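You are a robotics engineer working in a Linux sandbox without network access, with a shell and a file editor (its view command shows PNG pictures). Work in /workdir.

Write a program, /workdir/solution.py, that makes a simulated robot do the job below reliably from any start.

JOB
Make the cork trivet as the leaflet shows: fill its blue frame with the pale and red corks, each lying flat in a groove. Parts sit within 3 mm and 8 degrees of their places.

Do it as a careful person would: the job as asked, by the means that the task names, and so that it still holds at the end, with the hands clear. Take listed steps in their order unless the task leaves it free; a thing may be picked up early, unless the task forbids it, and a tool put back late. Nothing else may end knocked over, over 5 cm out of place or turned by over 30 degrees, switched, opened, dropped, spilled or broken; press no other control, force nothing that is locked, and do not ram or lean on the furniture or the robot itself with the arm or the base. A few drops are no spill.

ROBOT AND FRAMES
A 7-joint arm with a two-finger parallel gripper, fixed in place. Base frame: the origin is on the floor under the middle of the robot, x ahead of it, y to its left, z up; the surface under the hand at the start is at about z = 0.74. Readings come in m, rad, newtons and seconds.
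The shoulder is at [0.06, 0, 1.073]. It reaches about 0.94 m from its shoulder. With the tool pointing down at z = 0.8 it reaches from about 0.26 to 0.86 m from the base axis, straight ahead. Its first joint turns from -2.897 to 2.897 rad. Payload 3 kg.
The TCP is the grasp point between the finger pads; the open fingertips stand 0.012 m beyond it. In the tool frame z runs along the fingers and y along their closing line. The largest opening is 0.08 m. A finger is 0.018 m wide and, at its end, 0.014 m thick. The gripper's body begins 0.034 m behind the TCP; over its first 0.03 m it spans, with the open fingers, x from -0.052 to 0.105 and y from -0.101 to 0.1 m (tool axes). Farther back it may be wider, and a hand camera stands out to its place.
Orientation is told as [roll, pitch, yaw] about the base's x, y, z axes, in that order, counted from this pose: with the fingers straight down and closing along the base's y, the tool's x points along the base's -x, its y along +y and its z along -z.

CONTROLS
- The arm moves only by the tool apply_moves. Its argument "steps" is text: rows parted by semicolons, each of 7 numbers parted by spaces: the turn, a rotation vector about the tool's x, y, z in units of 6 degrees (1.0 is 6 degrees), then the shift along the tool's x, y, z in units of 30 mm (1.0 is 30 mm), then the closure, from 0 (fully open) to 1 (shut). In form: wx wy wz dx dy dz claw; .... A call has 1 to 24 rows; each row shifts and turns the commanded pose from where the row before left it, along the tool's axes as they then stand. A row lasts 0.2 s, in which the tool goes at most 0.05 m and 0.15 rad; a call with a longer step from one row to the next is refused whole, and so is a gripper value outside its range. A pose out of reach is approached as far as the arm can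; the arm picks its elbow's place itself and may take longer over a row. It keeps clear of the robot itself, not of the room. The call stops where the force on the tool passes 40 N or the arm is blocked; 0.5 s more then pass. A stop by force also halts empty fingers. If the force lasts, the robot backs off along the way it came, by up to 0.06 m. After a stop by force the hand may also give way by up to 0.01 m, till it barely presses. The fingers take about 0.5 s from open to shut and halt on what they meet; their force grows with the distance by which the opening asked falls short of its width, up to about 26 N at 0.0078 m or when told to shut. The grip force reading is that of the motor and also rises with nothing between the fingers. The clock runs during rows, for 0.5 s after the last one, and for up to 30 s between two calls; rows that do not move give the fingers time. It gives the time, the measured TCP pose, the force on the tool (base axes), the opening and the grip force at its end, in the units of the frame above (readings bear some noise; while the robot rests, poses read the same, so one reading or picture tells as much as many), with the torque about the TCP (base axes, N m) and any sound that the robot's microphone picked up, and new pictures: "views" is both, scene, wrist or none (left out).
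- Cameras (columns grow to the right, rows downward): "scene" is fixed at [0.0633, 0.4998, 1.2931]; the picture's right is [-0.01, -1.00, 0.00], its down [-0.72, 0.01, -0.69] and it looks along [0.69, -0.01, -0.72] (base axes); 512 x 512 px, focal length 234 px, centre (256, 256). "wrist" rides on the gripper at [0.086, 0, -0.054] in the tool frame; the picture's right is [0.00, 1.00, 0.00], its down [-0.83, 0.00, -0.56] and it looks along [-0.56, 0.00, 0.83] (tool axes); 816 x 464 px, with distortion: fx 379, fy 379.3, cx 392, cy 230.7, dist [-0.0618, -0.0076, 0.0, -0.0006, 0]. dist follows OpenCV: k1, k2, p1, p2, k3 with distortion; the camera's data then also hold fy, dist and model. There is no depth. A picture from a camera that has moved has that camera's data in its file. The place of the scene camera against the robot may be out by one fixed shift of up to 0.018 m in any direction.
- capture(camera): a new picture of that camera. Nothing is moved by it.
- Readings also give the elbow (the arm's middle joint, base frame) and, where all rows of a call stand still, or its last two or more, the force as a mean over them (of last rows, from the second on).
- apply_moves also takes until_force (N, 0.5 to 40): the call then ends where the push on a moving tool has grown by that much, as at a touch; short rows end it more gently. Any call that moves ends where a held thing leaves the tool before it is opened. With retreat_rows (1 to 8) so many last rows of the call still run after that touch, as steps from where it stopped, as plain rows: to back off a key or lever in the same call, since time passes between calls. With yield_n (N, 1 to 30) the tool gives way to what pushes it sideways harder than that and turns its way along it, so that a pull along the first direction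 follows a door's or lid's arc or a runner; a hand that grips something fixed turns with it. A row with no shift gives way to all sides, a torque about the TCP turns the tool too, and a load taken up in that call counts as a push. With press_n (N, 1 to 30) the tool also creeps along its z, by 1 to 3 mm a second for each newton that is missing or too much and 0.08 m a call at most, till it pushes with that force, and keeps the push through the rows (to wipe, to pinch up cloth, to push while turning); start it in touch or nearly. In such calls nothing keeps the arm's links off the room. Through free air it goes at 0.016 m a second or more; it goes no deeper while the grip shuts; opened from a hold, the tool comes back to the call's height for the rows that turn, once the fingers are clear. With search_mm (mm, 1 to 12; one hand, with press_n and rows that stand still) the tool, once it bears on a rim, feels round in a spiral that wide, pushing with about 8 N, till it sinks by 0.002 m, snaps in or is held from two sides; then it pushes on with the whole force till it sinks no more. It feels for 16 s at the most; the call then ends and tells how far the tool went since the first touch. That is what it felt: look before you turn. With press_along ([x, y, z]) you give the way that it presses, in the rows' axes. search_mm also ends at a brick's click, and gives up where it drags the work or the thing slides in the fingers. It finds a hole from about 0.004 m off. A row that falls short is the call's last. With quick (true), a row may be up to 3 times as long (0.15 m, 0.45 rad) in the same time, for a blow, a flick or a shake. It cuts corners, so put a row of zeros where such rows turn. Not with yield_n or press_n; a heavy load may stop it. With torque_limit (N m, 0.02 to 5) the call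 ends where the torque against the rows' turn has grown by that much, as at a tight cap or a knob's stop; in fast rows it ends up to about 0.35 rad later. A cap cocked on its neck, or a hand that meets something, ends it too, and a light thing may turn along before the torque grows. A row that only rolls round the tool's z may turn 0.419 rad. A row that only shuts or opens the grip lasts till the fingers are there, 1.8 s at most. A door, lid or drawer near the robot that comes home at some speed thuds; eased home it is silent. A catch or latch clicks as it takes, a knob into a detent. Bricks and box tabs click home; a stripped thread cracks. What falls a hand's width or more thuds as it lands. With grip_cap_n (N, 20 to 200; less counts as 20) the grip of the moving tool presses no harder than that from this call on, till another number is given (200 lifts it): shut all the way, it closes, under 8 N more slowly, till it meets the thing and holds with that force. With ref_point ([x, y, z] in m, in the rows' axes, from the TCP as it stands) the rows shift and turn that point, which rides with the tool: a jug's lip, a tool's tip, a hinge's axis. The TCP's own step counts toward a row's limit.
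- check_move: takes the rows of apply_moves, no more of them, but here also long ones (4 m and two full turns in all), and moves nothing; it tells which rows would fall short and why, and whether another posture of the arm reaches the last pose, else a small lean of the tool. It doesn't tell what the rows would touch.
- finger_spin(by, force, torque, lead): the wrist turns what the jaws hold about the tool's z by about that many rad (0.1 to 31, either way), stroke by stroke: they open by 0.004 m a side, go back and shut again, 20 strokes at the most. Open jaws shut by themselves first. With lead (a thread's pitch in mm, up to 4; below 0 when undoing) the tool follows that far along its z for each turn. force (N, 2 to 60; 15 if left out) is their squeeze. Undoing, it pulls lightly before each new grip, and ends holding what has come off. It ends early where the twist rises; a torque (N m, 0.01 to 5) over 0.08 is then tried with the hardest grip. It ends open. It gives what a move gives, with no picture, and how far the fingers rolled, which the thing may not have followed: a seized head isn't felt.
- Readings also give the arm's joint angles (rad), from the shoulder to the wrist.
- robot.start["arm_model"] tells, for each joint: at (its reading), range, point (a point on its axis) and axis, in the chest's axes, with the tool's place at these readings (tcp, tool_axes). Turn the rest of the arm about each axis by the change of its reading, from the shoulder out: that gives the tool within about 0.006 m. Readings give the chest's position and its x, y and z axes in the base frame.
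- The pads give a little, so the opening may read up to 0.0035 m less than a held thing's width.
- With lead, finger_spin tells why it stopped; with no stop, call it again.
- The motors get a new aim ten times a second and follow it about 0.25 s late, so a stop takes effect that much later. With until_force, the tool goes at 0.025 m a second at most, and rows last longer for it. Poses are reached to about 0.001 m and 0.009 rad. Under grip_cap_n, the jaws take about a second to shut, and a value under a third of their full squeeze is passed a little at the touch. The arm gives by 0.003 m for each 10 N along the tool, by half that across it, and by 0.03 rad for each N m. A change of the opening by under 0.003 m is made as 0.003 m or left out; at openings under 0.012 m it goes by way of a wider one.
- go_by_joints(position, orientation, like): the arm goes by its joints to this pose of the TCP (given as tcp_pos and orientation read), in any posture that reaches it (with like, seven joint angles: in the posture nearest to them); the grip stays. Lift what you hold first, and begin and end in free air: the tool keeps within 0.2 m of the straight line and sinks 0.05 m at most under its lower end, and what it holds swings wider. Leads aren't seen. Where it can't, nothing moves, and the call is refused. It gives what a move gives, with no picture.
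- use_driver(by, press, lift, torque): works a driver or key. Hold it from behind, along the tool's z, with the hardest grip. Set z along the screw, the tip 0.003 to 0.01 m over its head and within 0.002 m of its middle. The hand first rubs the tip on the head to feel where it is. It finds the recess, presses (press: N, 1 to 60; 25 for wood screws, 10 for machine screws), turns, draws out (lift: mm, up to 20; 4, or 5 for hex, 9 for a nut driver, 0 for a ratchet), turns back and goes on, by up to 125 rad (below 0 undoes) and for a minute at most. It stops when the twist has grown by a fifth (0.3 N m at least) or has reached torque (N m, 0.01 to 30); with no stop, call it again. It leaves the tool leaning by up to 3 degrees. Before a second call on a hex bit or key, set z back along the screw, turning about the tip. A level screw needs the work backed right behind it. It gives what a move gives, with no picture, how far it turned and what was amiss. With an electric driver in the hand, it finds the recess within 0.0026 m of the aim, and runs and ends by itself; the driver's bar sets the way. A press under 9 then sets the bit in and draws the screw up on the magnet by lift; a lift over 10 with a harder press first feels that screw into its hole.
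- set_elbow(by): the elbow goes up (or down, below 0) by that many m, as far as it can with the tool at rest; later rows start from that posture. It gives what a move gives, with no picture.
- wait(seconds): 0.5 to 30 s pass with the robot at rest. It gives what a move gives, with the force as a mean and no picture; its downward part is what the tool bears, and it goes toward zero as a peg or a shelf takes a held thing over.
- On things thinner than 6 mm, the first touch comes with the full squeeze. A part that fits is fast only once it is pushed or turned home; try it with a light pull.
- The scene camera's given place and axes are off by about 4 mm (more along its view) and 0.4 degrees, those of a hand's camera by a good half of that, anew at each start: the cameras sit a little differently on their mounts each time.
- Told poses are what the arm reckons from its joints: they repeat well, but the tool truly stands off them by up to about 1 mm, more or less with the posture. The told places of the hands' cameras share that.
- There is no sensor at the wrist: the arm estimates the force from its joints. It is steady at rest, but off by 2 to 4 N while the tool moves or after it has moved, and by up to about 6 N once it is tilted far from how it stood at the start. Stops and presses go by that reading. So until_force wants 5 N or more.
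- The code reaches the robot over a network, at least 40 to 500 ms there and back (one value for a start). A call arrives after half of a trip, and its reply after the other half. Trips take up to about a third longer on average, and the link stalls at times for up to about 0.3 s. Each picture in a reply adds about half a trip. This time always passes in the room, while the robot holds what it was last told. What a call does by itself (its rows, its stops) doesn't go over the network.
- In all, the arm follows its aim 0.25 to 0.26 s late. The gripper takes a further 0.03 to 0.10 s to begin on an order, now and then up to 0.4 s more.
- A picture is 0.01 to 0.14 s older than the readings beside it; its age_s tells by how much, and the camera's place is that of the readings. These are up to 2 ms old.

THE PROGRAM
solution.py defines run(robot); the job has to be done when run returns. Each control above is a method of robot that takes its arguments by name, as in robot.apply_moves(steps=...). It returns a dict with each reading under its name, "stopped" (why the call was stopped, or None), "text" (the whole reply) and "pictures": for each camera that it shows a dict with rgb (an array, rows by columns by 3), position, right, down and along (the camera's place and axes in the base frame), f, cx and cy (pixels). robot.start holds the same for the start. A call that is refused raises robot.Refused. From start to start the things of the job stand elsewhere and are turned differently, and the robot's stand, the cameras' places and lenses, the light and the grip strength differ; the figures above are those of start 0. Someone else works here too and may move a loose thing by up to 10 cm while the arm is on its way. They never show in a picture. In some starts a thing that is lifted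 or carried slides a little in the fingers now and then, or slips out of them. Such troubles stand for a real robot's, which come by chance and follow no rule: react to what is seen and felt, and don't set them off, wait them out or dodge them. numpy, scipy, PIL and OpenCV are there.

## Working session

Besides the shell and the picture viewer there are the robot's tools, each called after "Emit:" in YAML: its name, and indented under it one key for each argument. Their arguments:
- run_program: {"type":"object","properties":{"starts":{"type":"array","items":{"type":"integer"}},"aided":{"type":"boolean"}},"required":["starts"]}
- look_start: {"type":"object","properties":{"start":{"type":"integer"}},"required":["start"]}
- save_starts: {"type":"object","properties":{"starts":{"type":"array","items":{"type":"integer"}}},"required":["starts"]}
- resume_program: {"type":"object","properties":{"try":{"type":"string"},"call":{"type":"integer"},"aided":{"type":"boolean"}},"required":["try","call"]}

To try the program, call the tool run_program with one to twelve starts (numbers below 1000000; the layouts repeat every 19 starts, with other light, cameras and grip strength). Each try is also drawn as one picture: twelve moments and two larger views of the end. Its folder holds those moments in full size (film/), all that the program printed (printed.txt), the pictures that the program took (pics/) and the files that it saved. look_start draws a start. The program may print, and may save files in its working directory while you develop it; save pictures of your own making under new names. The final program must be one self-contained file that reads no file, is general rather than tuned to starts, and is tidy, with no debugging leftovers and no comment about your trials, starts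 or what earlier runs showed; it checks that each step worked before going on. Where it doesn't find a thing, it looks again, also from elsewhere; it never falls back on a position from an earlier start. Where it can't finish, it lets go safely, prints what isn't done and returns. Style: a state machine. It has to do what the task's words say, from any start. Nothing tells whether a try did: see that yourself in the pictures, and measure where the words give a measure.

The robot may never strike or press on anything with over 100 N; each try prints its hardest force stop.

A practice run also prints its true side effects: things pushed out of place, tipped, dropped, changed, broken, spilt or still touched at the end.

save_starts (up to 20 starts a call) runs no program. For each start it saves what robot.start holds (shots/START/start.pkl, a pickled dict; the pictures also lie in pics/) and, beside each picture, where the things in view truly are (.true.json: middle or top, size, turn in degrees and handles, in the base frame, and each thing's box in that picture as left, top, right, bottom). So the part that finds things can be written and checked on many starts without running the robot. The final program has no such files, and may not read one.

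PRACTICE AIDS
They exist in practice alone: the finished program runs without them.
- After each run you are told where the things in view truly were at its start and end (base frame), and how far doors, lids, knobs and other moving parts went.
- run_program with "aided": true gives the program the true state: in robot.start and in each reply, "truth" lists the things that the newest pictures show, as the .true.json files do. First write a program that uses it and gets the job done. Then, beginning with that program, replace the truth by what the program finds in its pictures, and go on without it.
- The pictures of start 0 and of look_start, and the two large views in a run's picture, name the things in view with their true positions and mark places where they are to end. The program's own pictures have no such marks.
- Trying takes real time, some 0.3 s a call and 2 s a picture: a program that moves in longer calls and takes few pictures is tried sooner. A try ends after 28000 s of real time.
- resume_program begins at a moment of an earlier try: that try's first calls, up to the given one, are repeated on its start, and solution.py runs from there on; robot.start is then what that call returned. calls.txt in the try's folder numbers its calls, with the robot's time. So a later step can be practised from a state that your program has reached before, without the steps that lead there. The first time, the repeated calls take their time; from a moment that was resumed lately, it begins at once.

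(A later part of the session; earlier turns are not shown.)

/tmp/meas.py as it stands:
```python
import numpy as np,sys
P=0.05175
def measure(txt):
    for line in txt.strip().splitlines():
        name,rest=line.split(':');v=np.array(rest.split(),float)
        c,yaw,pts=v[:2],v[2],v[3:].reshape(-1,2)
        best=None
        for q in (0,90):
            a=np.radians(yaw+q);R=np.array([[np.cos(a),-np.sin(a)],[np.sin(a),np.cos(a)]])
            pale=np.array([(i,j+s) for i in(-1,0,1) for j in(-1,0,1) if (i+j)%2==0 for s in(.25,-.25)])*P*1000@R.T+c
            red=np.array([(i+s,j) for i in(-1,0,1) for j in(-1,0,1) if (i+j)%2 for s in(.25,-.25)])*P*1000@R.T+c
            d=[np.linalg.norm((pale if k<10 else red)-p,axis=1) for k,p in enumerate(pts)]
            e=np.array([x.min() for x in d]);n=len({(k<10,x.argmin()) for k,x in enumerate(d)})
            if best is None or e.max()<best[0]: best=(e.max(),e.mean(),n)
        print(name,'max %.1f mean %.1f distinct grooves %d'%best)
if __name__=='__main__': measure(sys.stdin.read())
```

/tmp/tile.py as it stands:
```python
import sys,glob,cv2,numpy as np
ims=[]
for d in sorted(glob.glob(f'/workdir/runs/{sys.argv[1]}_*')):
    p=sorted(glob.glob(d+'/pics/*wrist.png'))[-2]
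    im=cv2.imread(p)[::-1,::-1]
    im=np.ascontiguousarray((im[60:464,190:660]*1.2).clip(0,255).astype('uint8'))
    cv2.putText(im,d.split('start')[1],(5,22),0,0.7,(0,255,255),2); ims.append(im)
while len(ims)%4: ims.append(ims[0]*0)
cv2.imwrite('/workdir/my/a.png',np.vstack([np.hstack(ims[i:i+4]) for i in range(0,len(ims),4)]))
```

Emit:
run_program:
  starts: [133021,266061,445671,596893,684145,844449,171187,345439,498984,729287,921210,211127]

```text
start 133021: the program ran to its end; ended at 480 s after 202 calls; force stops 0; side effects: none; picture: runs/025_start133021/film.png
truly, at the start (base frame, m): trivet frame middle [0.485, 0.378, 0.75], turned 55.0 degrees; pale cork middle [0.681, 0.331, 0.751], turned 40.0 degrees; pale cork middle [0.563, 0.256, 0.751], turned 81.0 degrees; pale cork middle [0.506, 0.626, 0.751], turned -139.0 degrees; pale cork middle [0.649, 0.162, 0.751], turned -152.0 degrees; pale cork middle [0.49, 0.583, 0.751], turned -129.0 degrees; pale cork middle [0.701, 0.218, 0.751], turned 42.0 degrees; pale cork middle [0.856, 0.196, 0.751], turned 34.0 degrees; pale cork middle [0.676, 0.079, 0.751], turned -111.0 degrees; pale cork middle [0.803, 0.165, 0.751], turned -9.0 degrees; pale cork middle [0.429, 0.625, 0.751], turned 167.0 degrees; red cork middle [0.282, 0.615, 0.751], turned 71.0 degrees; red cork middle [0.33, 0.43, 0.751], turned -144.0 degrees; red cork middle [0.631, 0.3, 0.751], turned 61.0 degrees; red cork middle [0.376, 0.485, 0.751], turned 8.0 degrees; red cork middle [0.352, 0.64, 0.751], turned 1.0 degrees
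truly, at the end (base frame, m): trivet frame middle [0.485, 0.378, 0.75], turned 55.0 degrees; pale cork middle [0.474, 0.386, 0.758], turned 144.0 degrees; pale cork middle [0.567, 0.382, 0.758], turned 161.0 degrees; pale cork middle [0.403, 0.373, 0.758], turned 145.0 degrees; pale cork middle [0.507, 0.298, 0.758], turned 160.0 degrees; pale cork middle [0.424, 0.358, 0.758], turned -35.0 degrees; pale cork middle [0.486, 0.313, 0.758], turned 159.0 degrees; pale cork middle [0.462, 0.457, 0.758], turned 144.0 degrees; pale cork middle [0.496, 0.37, 0.758], turned -35.0 degrees; pale cork middle [0.483, 0.442, 0.758], turned 160.0 degrees; pale cork middle [0.547, 0.397, 0.758], turned -36.0 degrees; red cork middle [0.448, 0.326, 0.758], turned 55.0 degrees; red cork middle [0.534, 0.358, 0.758], turned 55.0 degrees; red cork middle [0.519, 0.338, 0.758], turned 55.0 degrees; red cork middle [0.507, 0.409, 0.758], turned 151.0 degrees; red cork middle [0.435, 0.397, 0.758], turned 150.0 degrees
All corks lie in their grooves.

start 266061: the program ran to its end; ended at 413 s after 176 calls; force stops 0; side effects: none; picture: runs/025_start266061/film.png
truly, at the start (base frame, m): trivet frame middle [0.443, 0.398, 0.75], turned 138.0 degrees; pale cork middle [0.608, 0.326, 0.751], turned 57.0 degrees; pale cork middle [0.515, 0.211, 0.751], turned 43.0 degrees; pale cork middle [0.327, 0.594, 0.751], turned -113.0 degrees; pale cork middle [0.584, 0.157, 0.751], turned -113.0 degrees; pale cork middle [0.378, 0.525, 0.751], turned -126.0 degrees; pale cork middle [0.636, 0.216, 0.751], turned 58.0 degrees; pale cork middle [0.776, 0.27, 0.751], turned 19.0 degrees; pale cork middle [0.655, 0.072, 0.751], turned -125.0 degrees; pale cork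 middle [0.706, 0.141, 0.751], turned -11.0 degrees; pale cork middle [0.264, 0.543, 0.751], turned -174.0 degrees; red cork middle [0.193, 0.618, 0.751], turned 52.0 degrees; red cork middle [0.317, 0.452, 0.751], turned -139.0 degrees; red cork middle [0.537, 0.267, 0.751], turned 78.0 degrees; red cork middle [0.338, 0.497, 0.751], turned 26.0 degrees; red cork middle [0.272, 0.716, 0.751], turned 59.0 degrees
truly, at the end (base frame, m): trivet frame middle [0.443, 0.398, 0.75], turned 138.0 degrees; pale cork middle [0.456, 0.335, 0.758], turned -133.0 degrees; pale cork middle [0.525, 0.411, 0.758], turned -106.0 degrees; pale cork middle [0.432, 0.462, 0.758], turned 48.0 degrees; pale cork middle [0.434, 0.388, 0.758], turned -106.0 degrees; pale cork middle [0.448, 0.481, 0.758], turned -106.0 degrees; pale cork middle [0.507, 0.392, 0.758], turned -106.0 degrees; pale cork middle [0.438, 0.316, 0.758], turned 48.0 degrees; pale cork middle [0.361, 0.385, 0.758], turned -106.0 degrees; pale cork middle [0.379, 0.404, 0.758], turned -106.0 degrees; pale cork middle [0.452, 0.408, 0.758], turned -106.0 degrees; red cork middle [0.491, 0.355, 0.758], turned 138.0 degrees; red cork middle [0.396, 0.442, 0.758], turned -106.0 degrees; red cork middle [0.487, 0.427, 0.758], turned 138.0 degrees; red cork middle [0.414, 0.424, 0.758], turned -106.0 degrees; red cork middle [0.472, 0.372, 0.758], turned -106.0 degrees
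All corks lie in their grooves.

start 445671: the program ran to its end; ended at 380 s after 176 calls; force stops 0; side effects: none; picture: runs/025_start445671/film.png
truly, at the start (base frame, m): trivet frame middle [0.513, 0.372, 0.75], turned -45.0 degrees; pale cork middle [0.682, 0.321, 0.751], turned 13.0 degrees; pale cork middle [0.557, 0.218, 0.751], turned 59.0 degrees; pale cork middle [0.385, 0.59, 0.751], turned -113.0 degrees; pale cork middle [0.654, 0.186, 0.751], turned -153.0 degrees; pale cork middle [0.447, 0.555, 0.751], turned -128.0 degrees; pale cork middle [0.802, 0.283, 0.751], turned 33.0 degrees; pale cork middle [0.833, 0.221, 0.751], turned 6.0 degrees; pale cork middle [0.677, 0.081, 0.751], turned -141.0 degrees; pale cork middle [0.774, 0.114, 0.751], turned 49.0 degrees; pale cork middle [0.348, 0.537, 0.751], turned -146.0 degrees; red cork middle [0.287, 0.615, 0.751], turned 29.0 degrees; red cork middle [0.386, 0.443, 0.751], turned -135.0 degrees; red cork middle [0.607, 0.259, 0.751], turned 57.0 degrees; red cork middle [0.436, 0.476, 0.751], turned 20.0 degrees; red cork middle [0.396, 0.676, 0.751], turned 21.0 degrees
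truly, at the end (base frame, m): trivet frame middle [0.513, 0.372, 0.75], turned -45.0 degrees; pale cork middle [0.523, 0.308, 0.758], turned -135.0 degrees; pale cork middle [0.504, 0.436, 0.758], turned 45.0 degrees; pale cork middle [0.504, 0.362, 0.758], turned 173.0 degrees; pale cork middle [0.595, 0.381, 0.758], turned 173.0 degrees; pale cork middle [0.449, 0.38, 0.758], turned 173.0 degrees; pale cork middle [0.504, 0.289, 0.758], turned -135.0 degrees; pale cork middle [0.431, 0.361, 0.758], turned -135.0 degrees; pale cork middle [0.577, 0.363, 0.758], turned 45.0 degrees; pale cork middle [0.522, 0.38, 0.758], turned -135.0 degrees; pale cork middle [0.522, 0.454, 0.758], turned 173.0 degrees; red cork middle [0.486, 0.326, 0.758], turned 173.0 degrees; red cork middle [0.486, 0.398, 0.758], turned -45.0 degrees; red cork middle [0.54, 0.418, 0.758], turned 173.0 degrees; red cork middle [0.558, 0.399, 0.758], turned 173.0 degrees; red cork middle [0.467, 0.344, 0.758], turned 135.0 degrees
All corks lie in their grooves.

start 596893: the program ran to its end; ended at 398 s after 175 calls; force stops 0; side effects: none; picture: runs/025_start596893/film.png
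truly, at the start (base frame, m): trivet frame middle [0.483, 0.363, 0.75], turned -60.0 degrees; pale cork middle [0.669, 0.285, 0.751], turned 45.0 degrees; pale cork middle [0.54, 0.195, 0.751], turned 58.0 degrees; pale cork middle [0.362, 0.57, 0.751], turned -145.0 degrees; pale cork middle [0.622, 0.137, 0.751], turned -148.0 degrees; pale cork middle [0.407, 0.511, 0.751], turned -146.0 degrees; pale cork middle [0.675, 0.176, 0.751], turned 47.0 degrees; pale cork middle [0.843, 0.232, 0.751], turned 19.0 degrees; pale cork middle [0.681, 0.055, 0.751], turned -100.0 degrees; pale cork middle [0.817, 0.158, 0.751], turned 54.0 degrees; pale cork middle [0.315, 0.512, 0.751], turned -164.0 degrees; red cork middle [0.234, 0.619, 0.751], turned 48.0 degrees; red cork middle [0.331, 0.413, 0.751], turned -121.0 degrees; red cork middle [0.628, 0.231, 0.751], turned 31.0 degrees; red cork middle [0.373, 0.462, 0.751], turned 26.0 degrees; red cork middle [0.303, 0.658, 0.751], turned 27.0 degrees
truly, at the end (base frame, m): trivet frame middle [0.483, 0.363, 0.75], turned -60.0 degrees; pale cork middle [0.475, 0.3, 0.758], turned -150.0 degrees; pale cork middle [0.565, 0.35, 0.758], turned 34.0 degrees; pale cork middle [0.491, 0.427, 0.758], turned -150.0 degrees; pale cork middle [0.543, 0.337, 0.758], turned 29.0 degrees; pale cork middle [0.513, 0.44, 0.758], turned 30.0 degrees; pale cork middle [0.471, 0.357, 0.758], turned -150.0 degrees; pale cork middle [0.452, 0.287, 0.758], turned -150.0 degrees; pale cork middle [0.402, 0.377, 0.758], turned 30.0 degrees; pale cork middle [0.424, 0.389, 0.758], turned 30.0 degrees; pale cork middle [0.494, 0.369, 0.758], turned -150.0 degrees; red cork middle [0.445, 0.327, 0.758], turned -57.0 degrees; red cork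 middle [0.521, 0.4, 0.758], turned 120.0 degrees; red cork middle [0.464, 0.397, 0.758], turned -127.0 degrees; red cork middle [0.534, 0.377, 0.758], turned -60.0 degrees; red cork middle [0.432, 0.349, 0.758], turned -62.0 degrees
All corks lie in their grooves.

start 684145: the program ran to its end; ended at 472 s after 213 calls; force stops 0; side effects: none; picture: runs/025_start684145/film.png
truly, at the start (base frame, m): trivet frame middle [0.549, 0.406, 0.75], turned -136.0 degrees; pale cork middle [0.711, 0.351, 0.751], turned 33.0 degrees; pale cork middle [0.63, 0.272, 0.751], turned 63.0 degrees; pale cork middle [0.511, 0.714, 0.751], turned -83.0 degrees; pale cork middle [0.672, 0.187, 0.751], turned -144.0 degrees; pale cork middle [0.483, 0.582, 0.751], turned -124.0 degrees; pale cork middle [0.701, 0.233, 0.751], turned 64.0 degrees; pale cork middle [0.894, 0.28, 0.751], turned 14.0 degrees; pale cork middle [0.761, 0.105, 0.751], turned -165.0 degrees; pale cork middle [0.838, 0.202, 0.751], turned 5.0 degrees; pale cork middle [0.372, 0.57, 0.751], turned -147.0 degrees; red cork middle [0.411, 0.627, 0.751], turned 89.0 degrees; red cork middle [0.399, 0.477, 0.751], turned -168.0 degrees; red cork middle [0.666, 0.32, 0.751], turned 47.0 degrees; red cork middle [0.462, 0.52, 0.751], turned 23.0 degrees; red cork middle [0.386, 0.696, 0.751], turned 59.0 degrees
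truly, at the end (base frame, m): trivet frame middle [0.549, 0.406, 0.75], turned -136.0 degrees; pale cork middle [0.539, 0.342, 0.758], turned 134.0 degrees; pale cork middle [0.485, 0.399, 0.758], turned 172.0 degrees; pale cork middle [0.613, 0.413, 0.758], turned 165.0 degrees; pale cork middle [0.56, 0.47, 0.758], turned 167.0 degrees; pale cork middle [0.541, 0.415, 0.758], turned 134.0 degrees; pale cork middle [0.542, 0.488, 0.758], turned -46.0 degrees; pale cork middle [0.631, 0.395, 0.758], turned -46.0 degrees; pale cork middle [0.558, 0.397, 0.758], turned 168.0 degrees; pale cork middle [0.556, 0.324, 0.758], turned 134.0 degrees; pale cork middle [0.467, 0.417, 0.758], turned 172.0 degrees; red cork middle [0.577, 0.433, 0.758], turned 169.0 degrees; red cork middle [0.503, 0.435, 0.758], turned -136.0 degrees; red cork middle [0.521, 0.379, 0.758], turned 170.0 degrees; red cork middle [0.522, 0.452, 0.758], turned 172.0 degrees; red cork middle [0.594, 0.378, 0.758], turned 44.0 degrees
All corks lie in their grooves.

start 844449: the program ran to its end; ended at 425 s after 177 calls; force stops 0; side effects: none; picture: runs/025_start844449/film.png
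truly, at the start (base frame, m): trivet frame middle [0.497, 0.368, 0.75], turned 53.0 degrees; pale cork middle [0.674, 0.325, 0.751], turned 41.0 degrees; pale cork middle [0.55, 0.215, 0.751], turned 71.0 degrees; pale cork middle [0.411, 0.636, 0.751], turned -121.0 degrees; pale cork middle [0.617, 0.183, 0.751], turned -129.0 degrees; pale cork middle [0.456, 0.535, 0.751], turned -111.0 degrees; pale cork middle [0.693, 0.187, 0.751], turned 49.0 degrees; pale cork middle [0.851, 0.288, 0.751], turned 39.0 degrees; pale cork middle [0.688, 0.121, 0.751], turned -104.0 degrees; pale cork middle [0.836, 0.234, 0.751], turned 38.0 degrees; pale cork middle [0.359, 0.579, 0.751], turned -162.0 degrees; red cork middle [0.284, 0.63, 0.751], turned 53.0 degrees; red cork middle [0.358, 0.462, 0.751], turned -132.0 degrees; red cork middle [0.604, 0.273, 0.751], turned 23.0 degrees; red cork middle [0.407, 0.5, 0.751], turned 12.0 degrees; red cork middle [0.374, 0.707, 0.751], turned 37.0 degrees
truly, at the end (base frame, m): trivet frame middle [0.497, 0.368, 0.75], turned 53.0 degrees; pale cork middle [0.58, 0.372, 0.758], turned -149.0 degrees; pale cork middle [0.518, 0.289, 0.758], turned -149.0 degrees; pale cork middle [0.435, 0.35, 0.758], turned 143.0 degrees; pale cork middle [0.498, 0.304, 0.758], turned -149.0 degrees; pale cork middle [0.559, 0.387, 0.758], turned -149.0 degrees; pale cork middle [0.507, 0.361, 0.758], turned -149.0 degrees; pale cork middle [0.415, 0.365, 0.758], turned 144.0 degrees; pale cork middle [0.497, 0.433, 0.758], turned -149.0 degrees; pale cork middle [0.477, 0.448, 0.758], turned 144.0 degrees; pale cork middle [0.487, 0.377, 0.758], turned -149.0 degrees; red cork middle [0.459, 0.317, 0.758], turned 53.0 degrees; red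 cork middle [0.547, 0.348, 0.758], turned 53.0 degrees; red cork middle [0.53, 0.328, 0.758], turned -149.0 degrees; red cork middle [0.52, 0.4, 0.758], turned 53.0 degrees; red cork middle [0.463, 0.41, 0.758], turned -127.0 degrees
All corks lie in their grooves.

start 171187: the program ran to its end; ended at 446 s after 180 calls; force stops 0; side effects: none; picture: runs/025_start171187/film.png
truly, at the start (base frame, m): trivet frame middle [0.49, 0.335, 0.75], turned -117.0 degrees; pale cork middle [0.659, 0.271, 0.751], turned 63.0 degrees; pale cork middle [0.563, 0.18, 0.751], turned 72.0 degrees; pale cork middle [0.351, 0.571, 0.751], turned -140.0 degrees; pale cork middle [0.61, 0.114, 0.751], turned -121.0 degrees; pale cork middle [0.411, 0.523, 0.751], turned -136.0 degrees; pale cork middle [0.655, 0.154, 0.751], turned 28.0 degrees; pale cork middle [0.802, 0.163, 0.751], turned 44.0 degrees; pale cork middle [0.681, 0.059, 0.751], turned -157.0 degrees; pale cork middle [0.727, 0.119, 0.751], turned 26.0 degrees; pale cork middle [0.297, 0.508, 0.751], turned -153.0 degrees; red cork middle [0.258, 0.598, 0.751], turned 64.0 degrees; red cork middle [0.323, 0.43, 0.751], turned -160.0 degrees; red cork middle [0.595, 0.229, 0.751], turned 77.0 degrees; red cork middle [0.384, 0.475, 0.751], turned 13.0 degrees; red cork middle [0.319, 0.652, 0.751], turned 48.0 degrees
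truly, at the end (base frame, m): trivet frame middle [0.49, 0.335, 0.75], turned -117.0 degrees; pale cork middle [0.457, 0.41, 0.758], turned -28.0 degrees; pale cork middle [0.571, 0.351, 0.758], turned 168.0 degrees; pale cork middle [0.478, 0.341, 0.758], turned 168.0 degrees; pale cork middle [0.547, 0.363, 0.758], turned 168.0 degrees; pale cork middle [0.5, 0.271, 0.758], turned 168.0 degrees; pale cork middle [0.523, 0.259, 0.758], turned 168.0 degrees; pale cork middle [0.409, 0.318, 0.758], turned -27.0 degrees; pale cork middle [0.432, 0.307, 0.758], turned 168.0 degrees; pale cork middle [0.479, 0.399, 0.758], turned 153.0 degrees; pale cork middle [0.501, 0.329, 0.758], turned 168.0 degrees; red cork middle [0.461, 0.278, 0.758], turned 63.0 degrees; red cork middle [0.508, 0.37, 0.758], turned 63.0 degrees; red cork middle [0.53, 0.299, 0.758], turned 168.0 degrees; red cork middle [0.542, 0.322, 0.758], turned 168.0 degrees; red cork middle [0.472, 0.301, 0.758], turned 63.0 degrees
All corks lie in their grooves.

start 345439: the program ran to its end; ended at 432 s after 197 calls; force stops 0; side effects: none; picture: runs/025_start345439/film.png
truly, at the start (base frame, m): trivet frame middle [0.52, 0.44, 0.75], turned -55.0 degrees; pale cork middle [0.697, 0.373, 0.751], turned 50.0 degrees; pale cork middle [0.579, 0.269, 0.751], turned 92.0 degrees; pale cork middle [0.399, 0.662, 0.751], turned -118.0 degrees; pale cork middle [0.633, 0.203, 0.751], turned -106.0 degrees; pale cork middle [0.468, 0.587, 0.751], turned -153.0 degrees; pale cork middle [0.686, 0.292, 0.751], turned 38.0 degrees; pale cork middle [0.849, 0.322, 0.751], turned 21.0 degrees; pale cork middle [0.734, 0.153, 0.751], turned -107.0 degrees; pale cork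 middle [0.762, 0.21, 0.751], turned 4.0 degrees; pale cork middle [0.347, 0.637, 0.751], turned -143.0 degrees; red cork middle [0.28, 0.676, 0.751], turned 76.0 degrees; red cork middle [0.346, 0.501, 0.751], turned -127.0 degrees; red cork middle [0.64, 0.36, 0.751], turned 72.0 degrees; red cork middle [0.4, 0.545, 0.751], turned 4.0 degrees; red cork middle [0.403, 0.744, 0.751], turned 3.0 degrees
truly, at the end (base frame, m): trivet frame middle [0.52, 0.44, 0.75], turned -55.0 degrees; pale cork middle [0.543, 0.519, 0.758], turned -135.0 degrees; pale cork middle [0.581, 0.419, 0.758], turned 35.0 degrees; pale cork middle [0.459, 0.46, 0.758], turned 35.0 degrees; pale cork middle [0.509, 0.433, 0.758], turned 35.0 degrees; pale cork middle [0.438, 0.446, 0.758], turned 35.0 degrees; pale cork middle [0.603, 0.434, 0.758], turned 35.0 degrees; pale cork middle [0.496, 0.361, 0.758], turned -145.0 degrees; pale cork middle [0.518, 0.375, 0.758], turned 35.0 degrees; pale cork middle [0.531, 0.447, 0.758], turned -135.0 degrees; pale cork middle [0.521, 0.504, 0.758], turned -145.0 degrees; red cork middle [0.541, 0.408, 0.758], turned 124.0 degrees; red cork middle [0.497, 0.472, 0.758], turned 125.0 degrees; red cork middle [0.569, 0.459, 0.758], turned 125.0 degrees; red cork middle [0.555, 0.48, 0.758], turned -135.0 degrees; red cork middle [0.47, 0.421, 0.758], turned -55.0 degrees
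Recovering from trouble in the state carry: stopped in row 7: the held thing left the tool; the commanded pose is now the measured one.
All corks lie in their grooves.

start 498984: the program ran to its end; ended at 518 s after 218 calls; force stops 0; side effects: none; picture: runs/025_start498984/film.png
truly, at the start (base frame, m): trivet frame middle [0.564, 0.412, 0.75], turned 52.0 degrees; pale cork middle [0.72, 0.329, 0.751], turned 57.0 degrees; pale cork middle [0.625, 0.268, 0.751], turned 79.0 degrees; pale cork middle [0.49, 0.667, 0.751], turned -90.0 degrees; pale cork middle [0.705, 0.204, 0.751], turned -109.0 degrees; pale cork middle [0.504, 0.549, 0.751], turned -141.0 degrees; pale cork middle [0.591, 0.231, 0.751], turned 39.0 degrees; pale cork middle [0.881, 0.278, 0.751], turned 9.0 degrees; pale cork middle [0.76, 0.097, 0.751], turned -148.0 degrees; pale cork middle [0.795, 0.165, 0.751], turned 24.0 degrees; pale cork middle [0.423, 0.649, 0.751], turned -126.0 degrees; red cork middle [0.388, 0.599, 0.751], turned 98.0 degrees; red cork middle [0.397, 0.501, 0.751], turned -166.0 degrees; red cork middle [0.683, 0.295, 0.751], turned 65.0 degrees; red cork middle [0.464, 0.513, 0.751], turned 29.0 degrees; red cork middle [0.473, 0.776, 0.751], turned 21.0 degrees
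truly, at the end (base frame, m): trivet frame middle [0.564, 0.412, 0.75], turned 52.0 degrees; pale cork middle [0.563, 0.347, 0.758], turned -142.0 degrees; pale cork middle [0.647, 0.412, 0.758], turned -143.0 degrees; pale cork middle [0.501, 0.395, 0.758], turned 142.0 degrees; pale cork middle [0.626, 0.428, 0.758], turned -143.0 degrees; pale cork middle [0.574, 0.404, 0.758], turned -143.0 degrees; pale cork middle [0.583, 0.331, 0.758], turned -142.0 degrees; pale cork middle [0.481, 0.41, 0.758], turned 142.0 degrees; pale cork middle [0.545, 0.492, 0.758], turned -143.0 degrees; pale cork middle [0.565, 0.476, 0.758], turned -143.0 degrees; pale cork middle [0.554, 0.42, 0.758], turned -143.0 degrees; red cork middle [0.525, 0.361, 0.758], turned 52.0 degrees; red cork middle [0.588, 0.443, 0.758], turned 52.0 degrees; red cork middle [0.597, 0.369, 0.758], turned -128.0 degrees; red cork middle [0.613, 0.39, 0.758], turned 52.0 degrees; red cork middle [0.532, 0.454, 0.758], turned -128.0 degrees
All corks lie in their grooves.

start 729287: the program ran to its end; ended at 432 s after 199 calls; force stops 0; side effects: none; picture: runs/025_start729287/film.png
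truly, at the start (base frame, m): trivet frame middle [0.554, 0.352, 0.75], turned 117.0 degrees; pale cork middle [0.736, 0.279, 0.751], turned 62.0 degrees; pale cork middle [0.607, 0.197, 0.751], turned 51.0 degrees; pale cork middle [0.425, 0.566, 0.751], turned -119.0 degrees; pale cork middle [0.671, 0.104, 0.751], turned -124.0 degrees; pale cork middle [0.485, 0.507, 0.751], turned -122.0 degrees; pale cork middle [0.737, 0.189, 0.751], turned 50.0 degrees; pale cork middle [0.893, 0.278, 0.751], turned 33.0 degrees; pale cork middle [0.73, 0.03, 0.751], turned -120.0 degrees; pale cork middle [0.761, 0.115, 0.751], turned 27.0 degrees; pale cork middle [0.372, 0.524, 0.751], turned -140.0 degrees; red cork middle [0.433, 0.661, 0.751], turned 41.0 degrees; red cork middle [0.389, 0.432, 0.751], turned -139.0 degrees; red cork middle [0.658, 0.238, 0.751], turned 50.0 degrees; red cork middle [0.452, 0.458, 0.751], turned 29.0 degrees; red cork middle [0.8, 0.237, 0.751], turned 33.0 degrees
truly, at the end (base frame, m): trivet frame middle [0.554, 0.352, 0.75], turned 117.0 degrees; pale cork middle [0.543, 0.289, 0.758], turned -153.0 degrees; pale cork middle [0.635, 0.335, 0.758], turned -89.0 degrees; pale cork middle [0.565, 0.415, 0.758], turned -153.0 degrees; pale cork middle [0.497, 0.38, 0.758], turned 27.0 degrees; pale cork middle [0.588, 0.427, 0.758], turned -89.0 degrees; pale cork middle [0.612, 0.324, 0.758], turned -89.0 degrees; pale cork middle [0.52, 0.277, 0.758], turned -152.0 degrees; pale cork middle [0.474, 0.369, 0.758], turned 27.0 degrees; pale cork middle [0.542, 0.346, 0.758], turned -89.0 degrees; pale cork middle [0.565, 0.358, 0.758], turned -89.0 degrees; red cork middle [0.503, 0.34, 0.758], turned -63.0 degrees; red cork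 middle [0.537, 0.386, 0.758], turned -63.0 degrees; red cork middle [0.606, 0.364, 0.758], turned -89.0 degrees; red cork middle [0.594, 0.387, 0.758], turned -89.0 degrees; red cork middle [0.571, 0.317, 0.758], turned 117.0 degrees
All corks lie in their grooves.

start 921210: the program ran to its end; ended at 414 s after 199 calls; force stops 0; side effects: none; picture: runs/025_start921210/film.png
truly, at the start (base frame, m): trivet frame middle [0.583, 0.292, 0.75], turned -34.0 degrees; pale cork middle [0.746, 0.257, 0.751], turned 25.0 degrees; pale cork middle [0.654, 0.16, 0.751], turned 90.0 degrees; pale cork middle [0.53, 0.608, 0.751], turned -139.0 degrees; pale cork middle [0.714, 0.094, 0.751], turned -109.0 degrees; pale cork middle [0.566, 0.532, 0.751], turned -123.0 degrees; pale cork middle [0.767, 0.125, 0.751], turned 55.0 degrees; pale cork middle [0.906, 0.142, 0.751], turned 42.0 degrees; pale cork middle [0.752, 0.014, 0.751], turned -122.0 degrees; pale cork middle [0.865, 0.109, 0.751], turned 30.0 degrees; pale cork middle [0.449, 0.538, 0.751], turned -137.0 degrees; red cork middle [0.398, 0.478, 0.751], turned 57.0 degrees; red cork middle [0.434, 0.395, 0.751], turned -154.0 degrees; red cork middle [0.726, 0.188, 0.751], turned 76.0 degrees; red cork middle [0.516, 0.496, 0.751], turned 13.0 degrees; red cork middle [0.356, 0.538, 0.751], turned 39.0 degrees
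truly, at the end (base frame, m): trivet frame middle [0.583, 0.292, 0.75], turned -34.0 degrees; pale cork middle [0.504, 0.268, 0.758], turned -123.0 degrees; pale cork middle [0.663, 0.317, 0.758], turned -126.0 degrees; pale cork middle [0.562, 0.354, 0.758], turned 55.0 degrees; pale cork middle [0.59, 0.303, 0.758], turned -127.0 degrees; pale cork middle [0.604, 0.232, 0.758], turned 55.0 degrees; pale cork middle [0.648, 0.295, 0.758], turned 56.0 degrees; pale cork middle [0.59, 0.21, 0.758], turned 56.0 degrees; pale cork middle [0.575, 0.282, 0.758], turned -128.0 degrees; pale cork middle [0.519, 0.29, 0.758], turned -124.0 degrees; pale cork middle [0.577, 0.375, 0.758], turned -127.0 degrees; red cork middle [0.53, 0.328, 0.758], turned -34.0 degrees; red cork middle [0.601, 0.342, 0.758], turned -123.0 degrees; red cork middle [0.623, 0.328, 0.758], turned -123.0 degrees; red cork middle [0.636, 0.256, 0.758], turned 146.0 degrees; red cork middle [0.615, 0.271, 0.758], turned 146.0 degrees
All corks lie in their grooves.

start 211127: the program ran to its end; ended at 527 s after 206 calls; force stops 0; side effects: none; picture: runs/025_start211127/film.png
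truly, at the start (base frame, m): trivet frame middle [0.589, 0.329, 0.75], turned -124.0 degrees; pale cork middle [0.78, 0.263, 0.751], turned 31.0 degrees; pale cork middle [0.627, 0.152, 0.751], turned 55.0 degrees; pale cork middle [0.488, 0.556, 0.751], turned -116.0 degrees; pale cork middle [0.736, 0.098, 0.751], turned -115.0 degrees; pale cork middle [0.543, 0.496, 0.751], turned -139.0 degrees; pale cork middle [0.878, 0.223, 0.751], turned 77.0 degrees; pale cork middle [0.87, 0.123, 0.751], turned 68.0 degrees; pale cork middle [0.666, 0.085, 0.751], turned -129.0 degrees; pale cork middle [0.768, -0.002, 0.751], turned 14.0 degrees; pale cork middle [0.396, 0.481, 0.751], turned -123.0 degrees; red cork middle [0.35, 0.566, 0.751], turned 60.0 degrees; red cork middle [0.402, 0.353, 0.751], turned -148.0 degrees; red cork middle [0.743, 0.169, 0.751], turned 64.0 degrees; red cork middle [0.457, 0.425, 0.751], turned 13.0 degrees; red cork middle [0.383, 0.603, 0.751], turned 29.0 degrees
truly, at the end (base frame, m): trivet frame middle [0.589, 0.329, 0.75], turned -124.0 degrees; pale cork middle [0.564, 0.409, 0.758], turned -128.0 degrees; pale cork middle [0.671, 0.337, 0.758], turned -128.0 degrees; pale cork middle [0.585, 0.394, 0.758], turned -34.0 degrees; pale cork middle [0.65, 0.351, 0.758], turned -128.0 degrees; pale cork middle [0.578, 0.337, 0.758], turned 146.0 degrees; pale cork middle [0.507, 0.322, 0.758], turned -34.0 degrees; pale cork middle [0.529, 0.308, 0.758], turned 146.0 degrees; pale cork middle [0.614, 0.251, 0.758], turned -128.0 degrees; pale cork middle [0.599, 0.322, 0.758], turned -128.0 degrees; pale cork middle [0.592, 0.265, 0.758], turned -128.0 degrees; red cork middle [0.553, 0.276, 0.758], turned 56.0 degrees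; red cork middle [0.639, 0.312, 0.758], turned -128.0 degrees; red cork middle [0.625, 0.29, 0.758], turned -128.0 degrees; red cork middle [0.61, 0.361, 0.758], turned -123.0 degrees; red cork middle [0.553, 0.368, 0.758], turned -129.0 degrees
All corks lie in their grooves.
```

```bash
cd /workdir; python3 /tmp/tile.py 025; python3 /tmp/meas.py <<'EOF'
133021: 485 378 55 474 386 567 382 403 373 507 298 424 358 486 313 462 457 496 370 483 442 547 397 448 326 534 358 519 338 507 409 435 397
266061: 443 398 138 456 335 525 411 432 462 434 388 448 481 507 392 438 316 361 385 379 404 452 408 491 355 396 442 487 427 414 424 472 372
445671: 513 372 -45 523 308 504 436 504 362 595 381 449 380 504 289 431 361 577 363 522 380 522 454 486 326 486 398 540 418 558 399 467 344
596893: 483 363 -60 475 300 565 350 491 427 543 337 513 440 471 357 452 287 402 377 424 389 494 369 445 327 521 400 464 397 534 377 432 349
684145: 549 406 -136 539 342 485 399 613 413 560 470 541 415 542 488 631 395 558 397 556 324 467 417 577 433 503 435 521 379 522 452 594 378
844449: 497 368 53 580 372 518 289 435 350 498 304 559 387 507 361 415 365 497 433 477 448 487 377 459 317 547 348 530 328 520 400 463 410
171187: 490 335 -117 457 410 571 351 478 341 547 363 500 271 523 259 409 318 432 307 479 399 501 329 461 278 508 370 530 299 542 322 472 301
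345439: 520 440 -55 543 519 581 419 459 460 509 433 438 446 603 434 496 361 518 375 531 447 521 504 541 408 497 472 569 459 555 480 470 421
498984: 564 412 52 563 347 647 412 501 395 626 428 574 404 583 331 481 410 545 492 565 476 554 420 525 361 588 443 597 369 613 390 532 454
729287: 554 352 117 543 289 635 335 565 415 497 380 588 427 612 324 520 277 474 369 542 346 565 358 503 340 537 386 606 364 594 387 571 317
921210: 583 292 -34 504 268 663 317 562 354 590 303 604 232 648 295 590 210 575 282 519 290 577 375 530 328 601 342 623 328 636 256 615 271
211127: 589 329 -124 564 409 671 337 585 394 650 351 578 337 507 322 529 308 614 251 599 322 592 265 553 276 639 312 625 290 610 361 553 368
EOF
cmp solution.py dev/final_v3.py && echo same; grep -n -i "debug\|trial\|practice\|start [0-9]\|open(\|truth" solution.py; sed -n 1,48p solution.py
```

```text
133021 max 1.5 mean 0.9 distinct grooves 15
266061 max 1.6 mean 0.6 distinct grooves 15
445671 max 1.9 mean 0.8 distinct grooves 15
596893 max 1.8 mean 0.8 distinct grooves 15
684145 max 1.1 mean 0.6 distinct grooves 15
844449 max 1.6 mean 1.0 distinct grooves 15
171187 max 1.3 mean 0.8 distinct grooves 15
345439 max 1.3 mean 0.7 distinct grooves 15
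498984 max 1.1 mean 0.6 distinct grooves 15
729287 max 1.2 mean 0.6 distinct grooves 15
921210 max 1.4 mean 0.7 distinct grooves 15
211127 max 1.4 mean 0.9 distinct grooves 15
same
"""Make the cork trivet: lay ten pale and eight red corks in the blue frame, in the leaflet's order.

The program is a state machine (class Job).  Lengths are in metres, angles in radians, and places
in the robot's base frame unless a name says otherwise.
"""
import copy
import itertools
from collections import Counter
from dataclasses import dataclass, replace

import cv2
import numpy as np
from scipy.ndimage import gaussian_filter1d, map_coordinates
from scipy.optimize import least_squares
from scipy.spatial.transform import Rotation

# The parts
TABLE_Z = 0.74
CORK_RADIUS, CORK_LENGTH, CORK_CHAMFER = 0.011, 0.047, 0.0012
FRAME_HALF, FRAME_INNER_HALF, FRAME_HEIGHT = 0.0822, 0.0769, 0.020
CELL_PITCH, DIVIDER_HEIGHT, FLOOR_HEIGHT = 0.05175, 0.018, 0.007
LEAFLET_WIDTH, LEAFLET_HEIGHT = 0.42, 0.297
PALE, RED, BLUE = "pale", "red", "blue"

# The hand
FULL_OPENING, TIP_BEYOND_TCP = 0.08, 0.012
FINGERS_DOWN = np.diag([-1.0, 1.0, -1.0])
UP = np.array([0.0, 0.0, 1.0])


def unit(v):
    return v / np.linalg.norm(v, axis=-1, keepdims=True)


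def heading(yaw):
    return np.array([np.cos(yaw), np.sin(yaw), 0.0])


def yaw_of(v):
    return float(np.arctan2(v[1], v[0]))


def about_z(yaw):
    return np.column_stack([heading(yaw), heading(yaw + np.pi / 2), UP])


def wrap(angle, period=2 * np.pi):
    return (angle + period / 2) % period - period / 2
```

View /workdir/my/a.png

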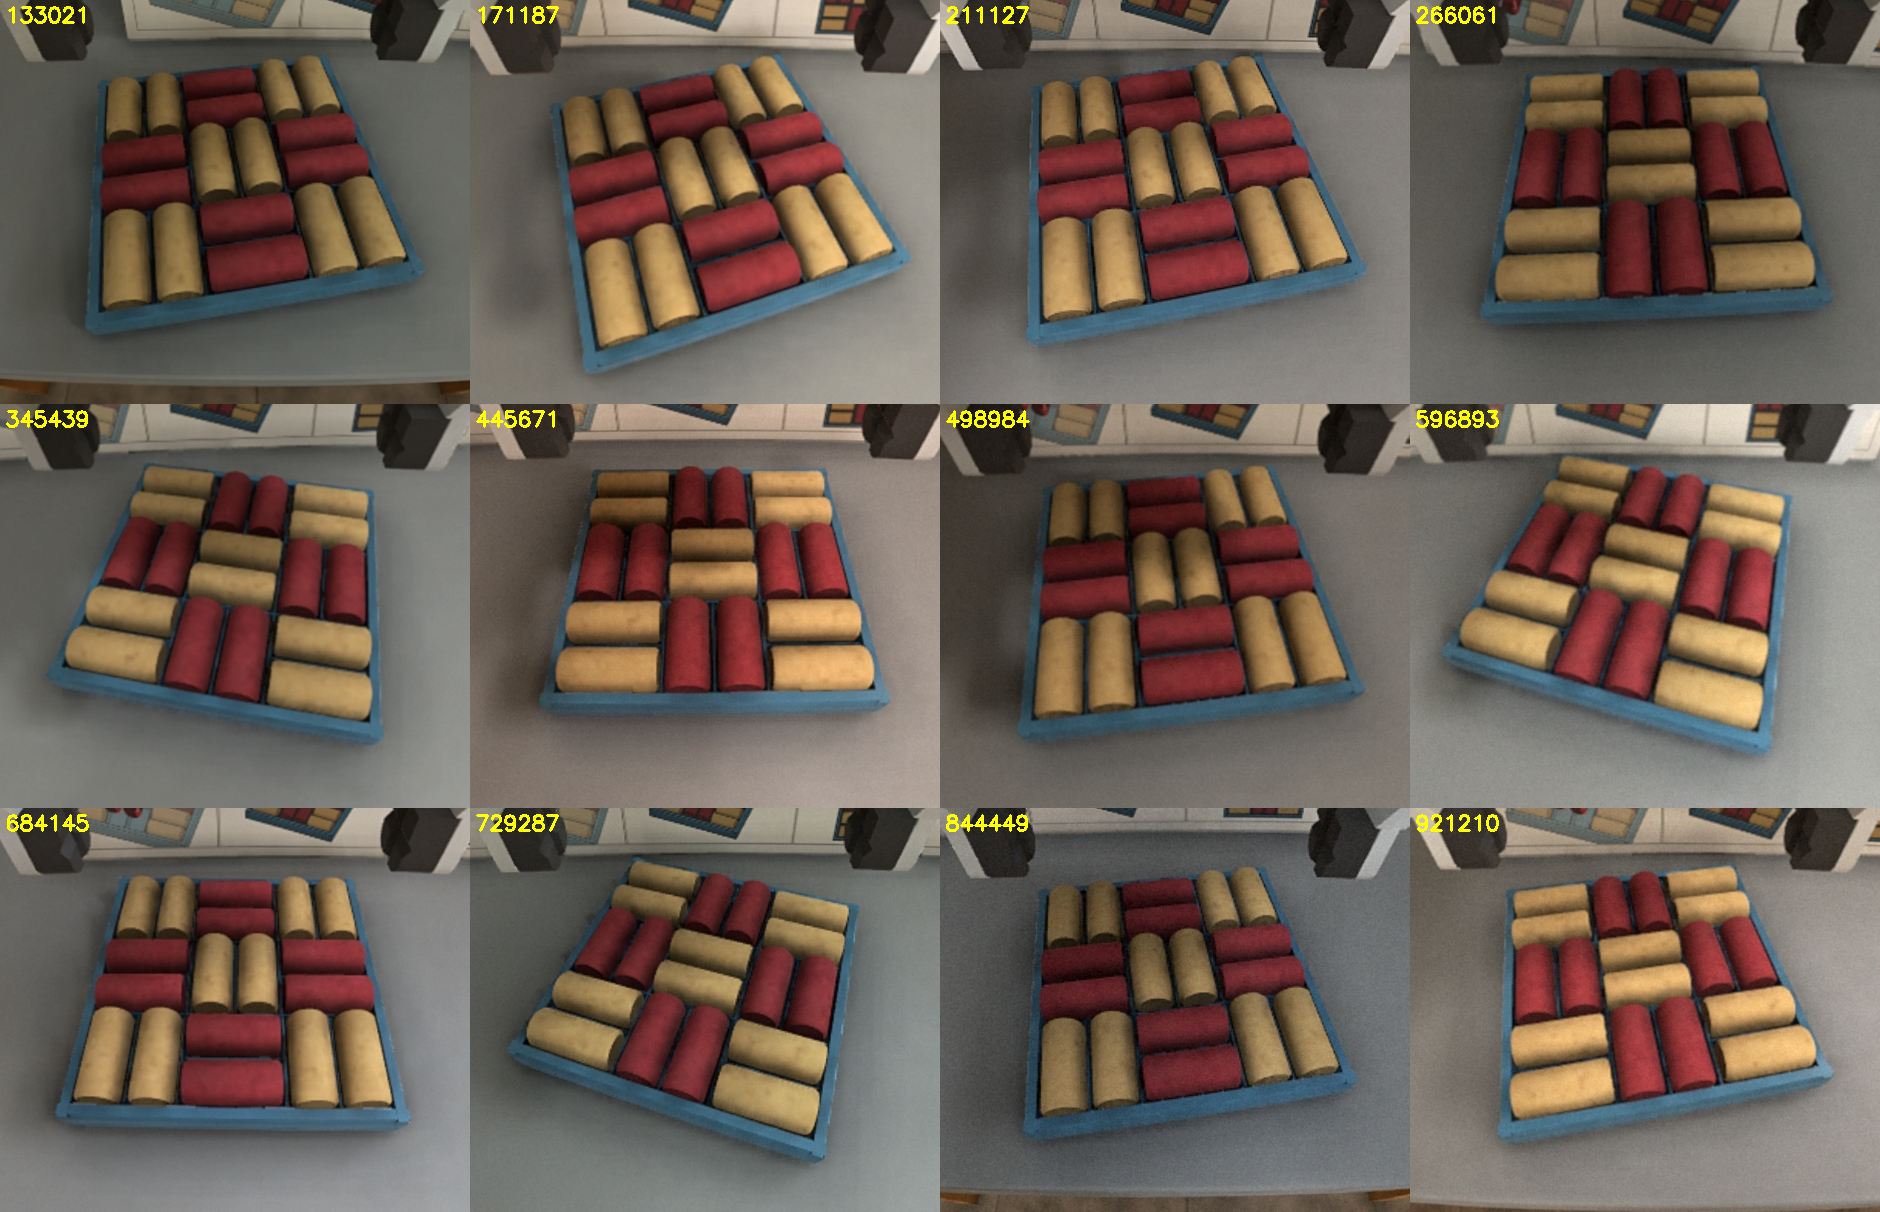

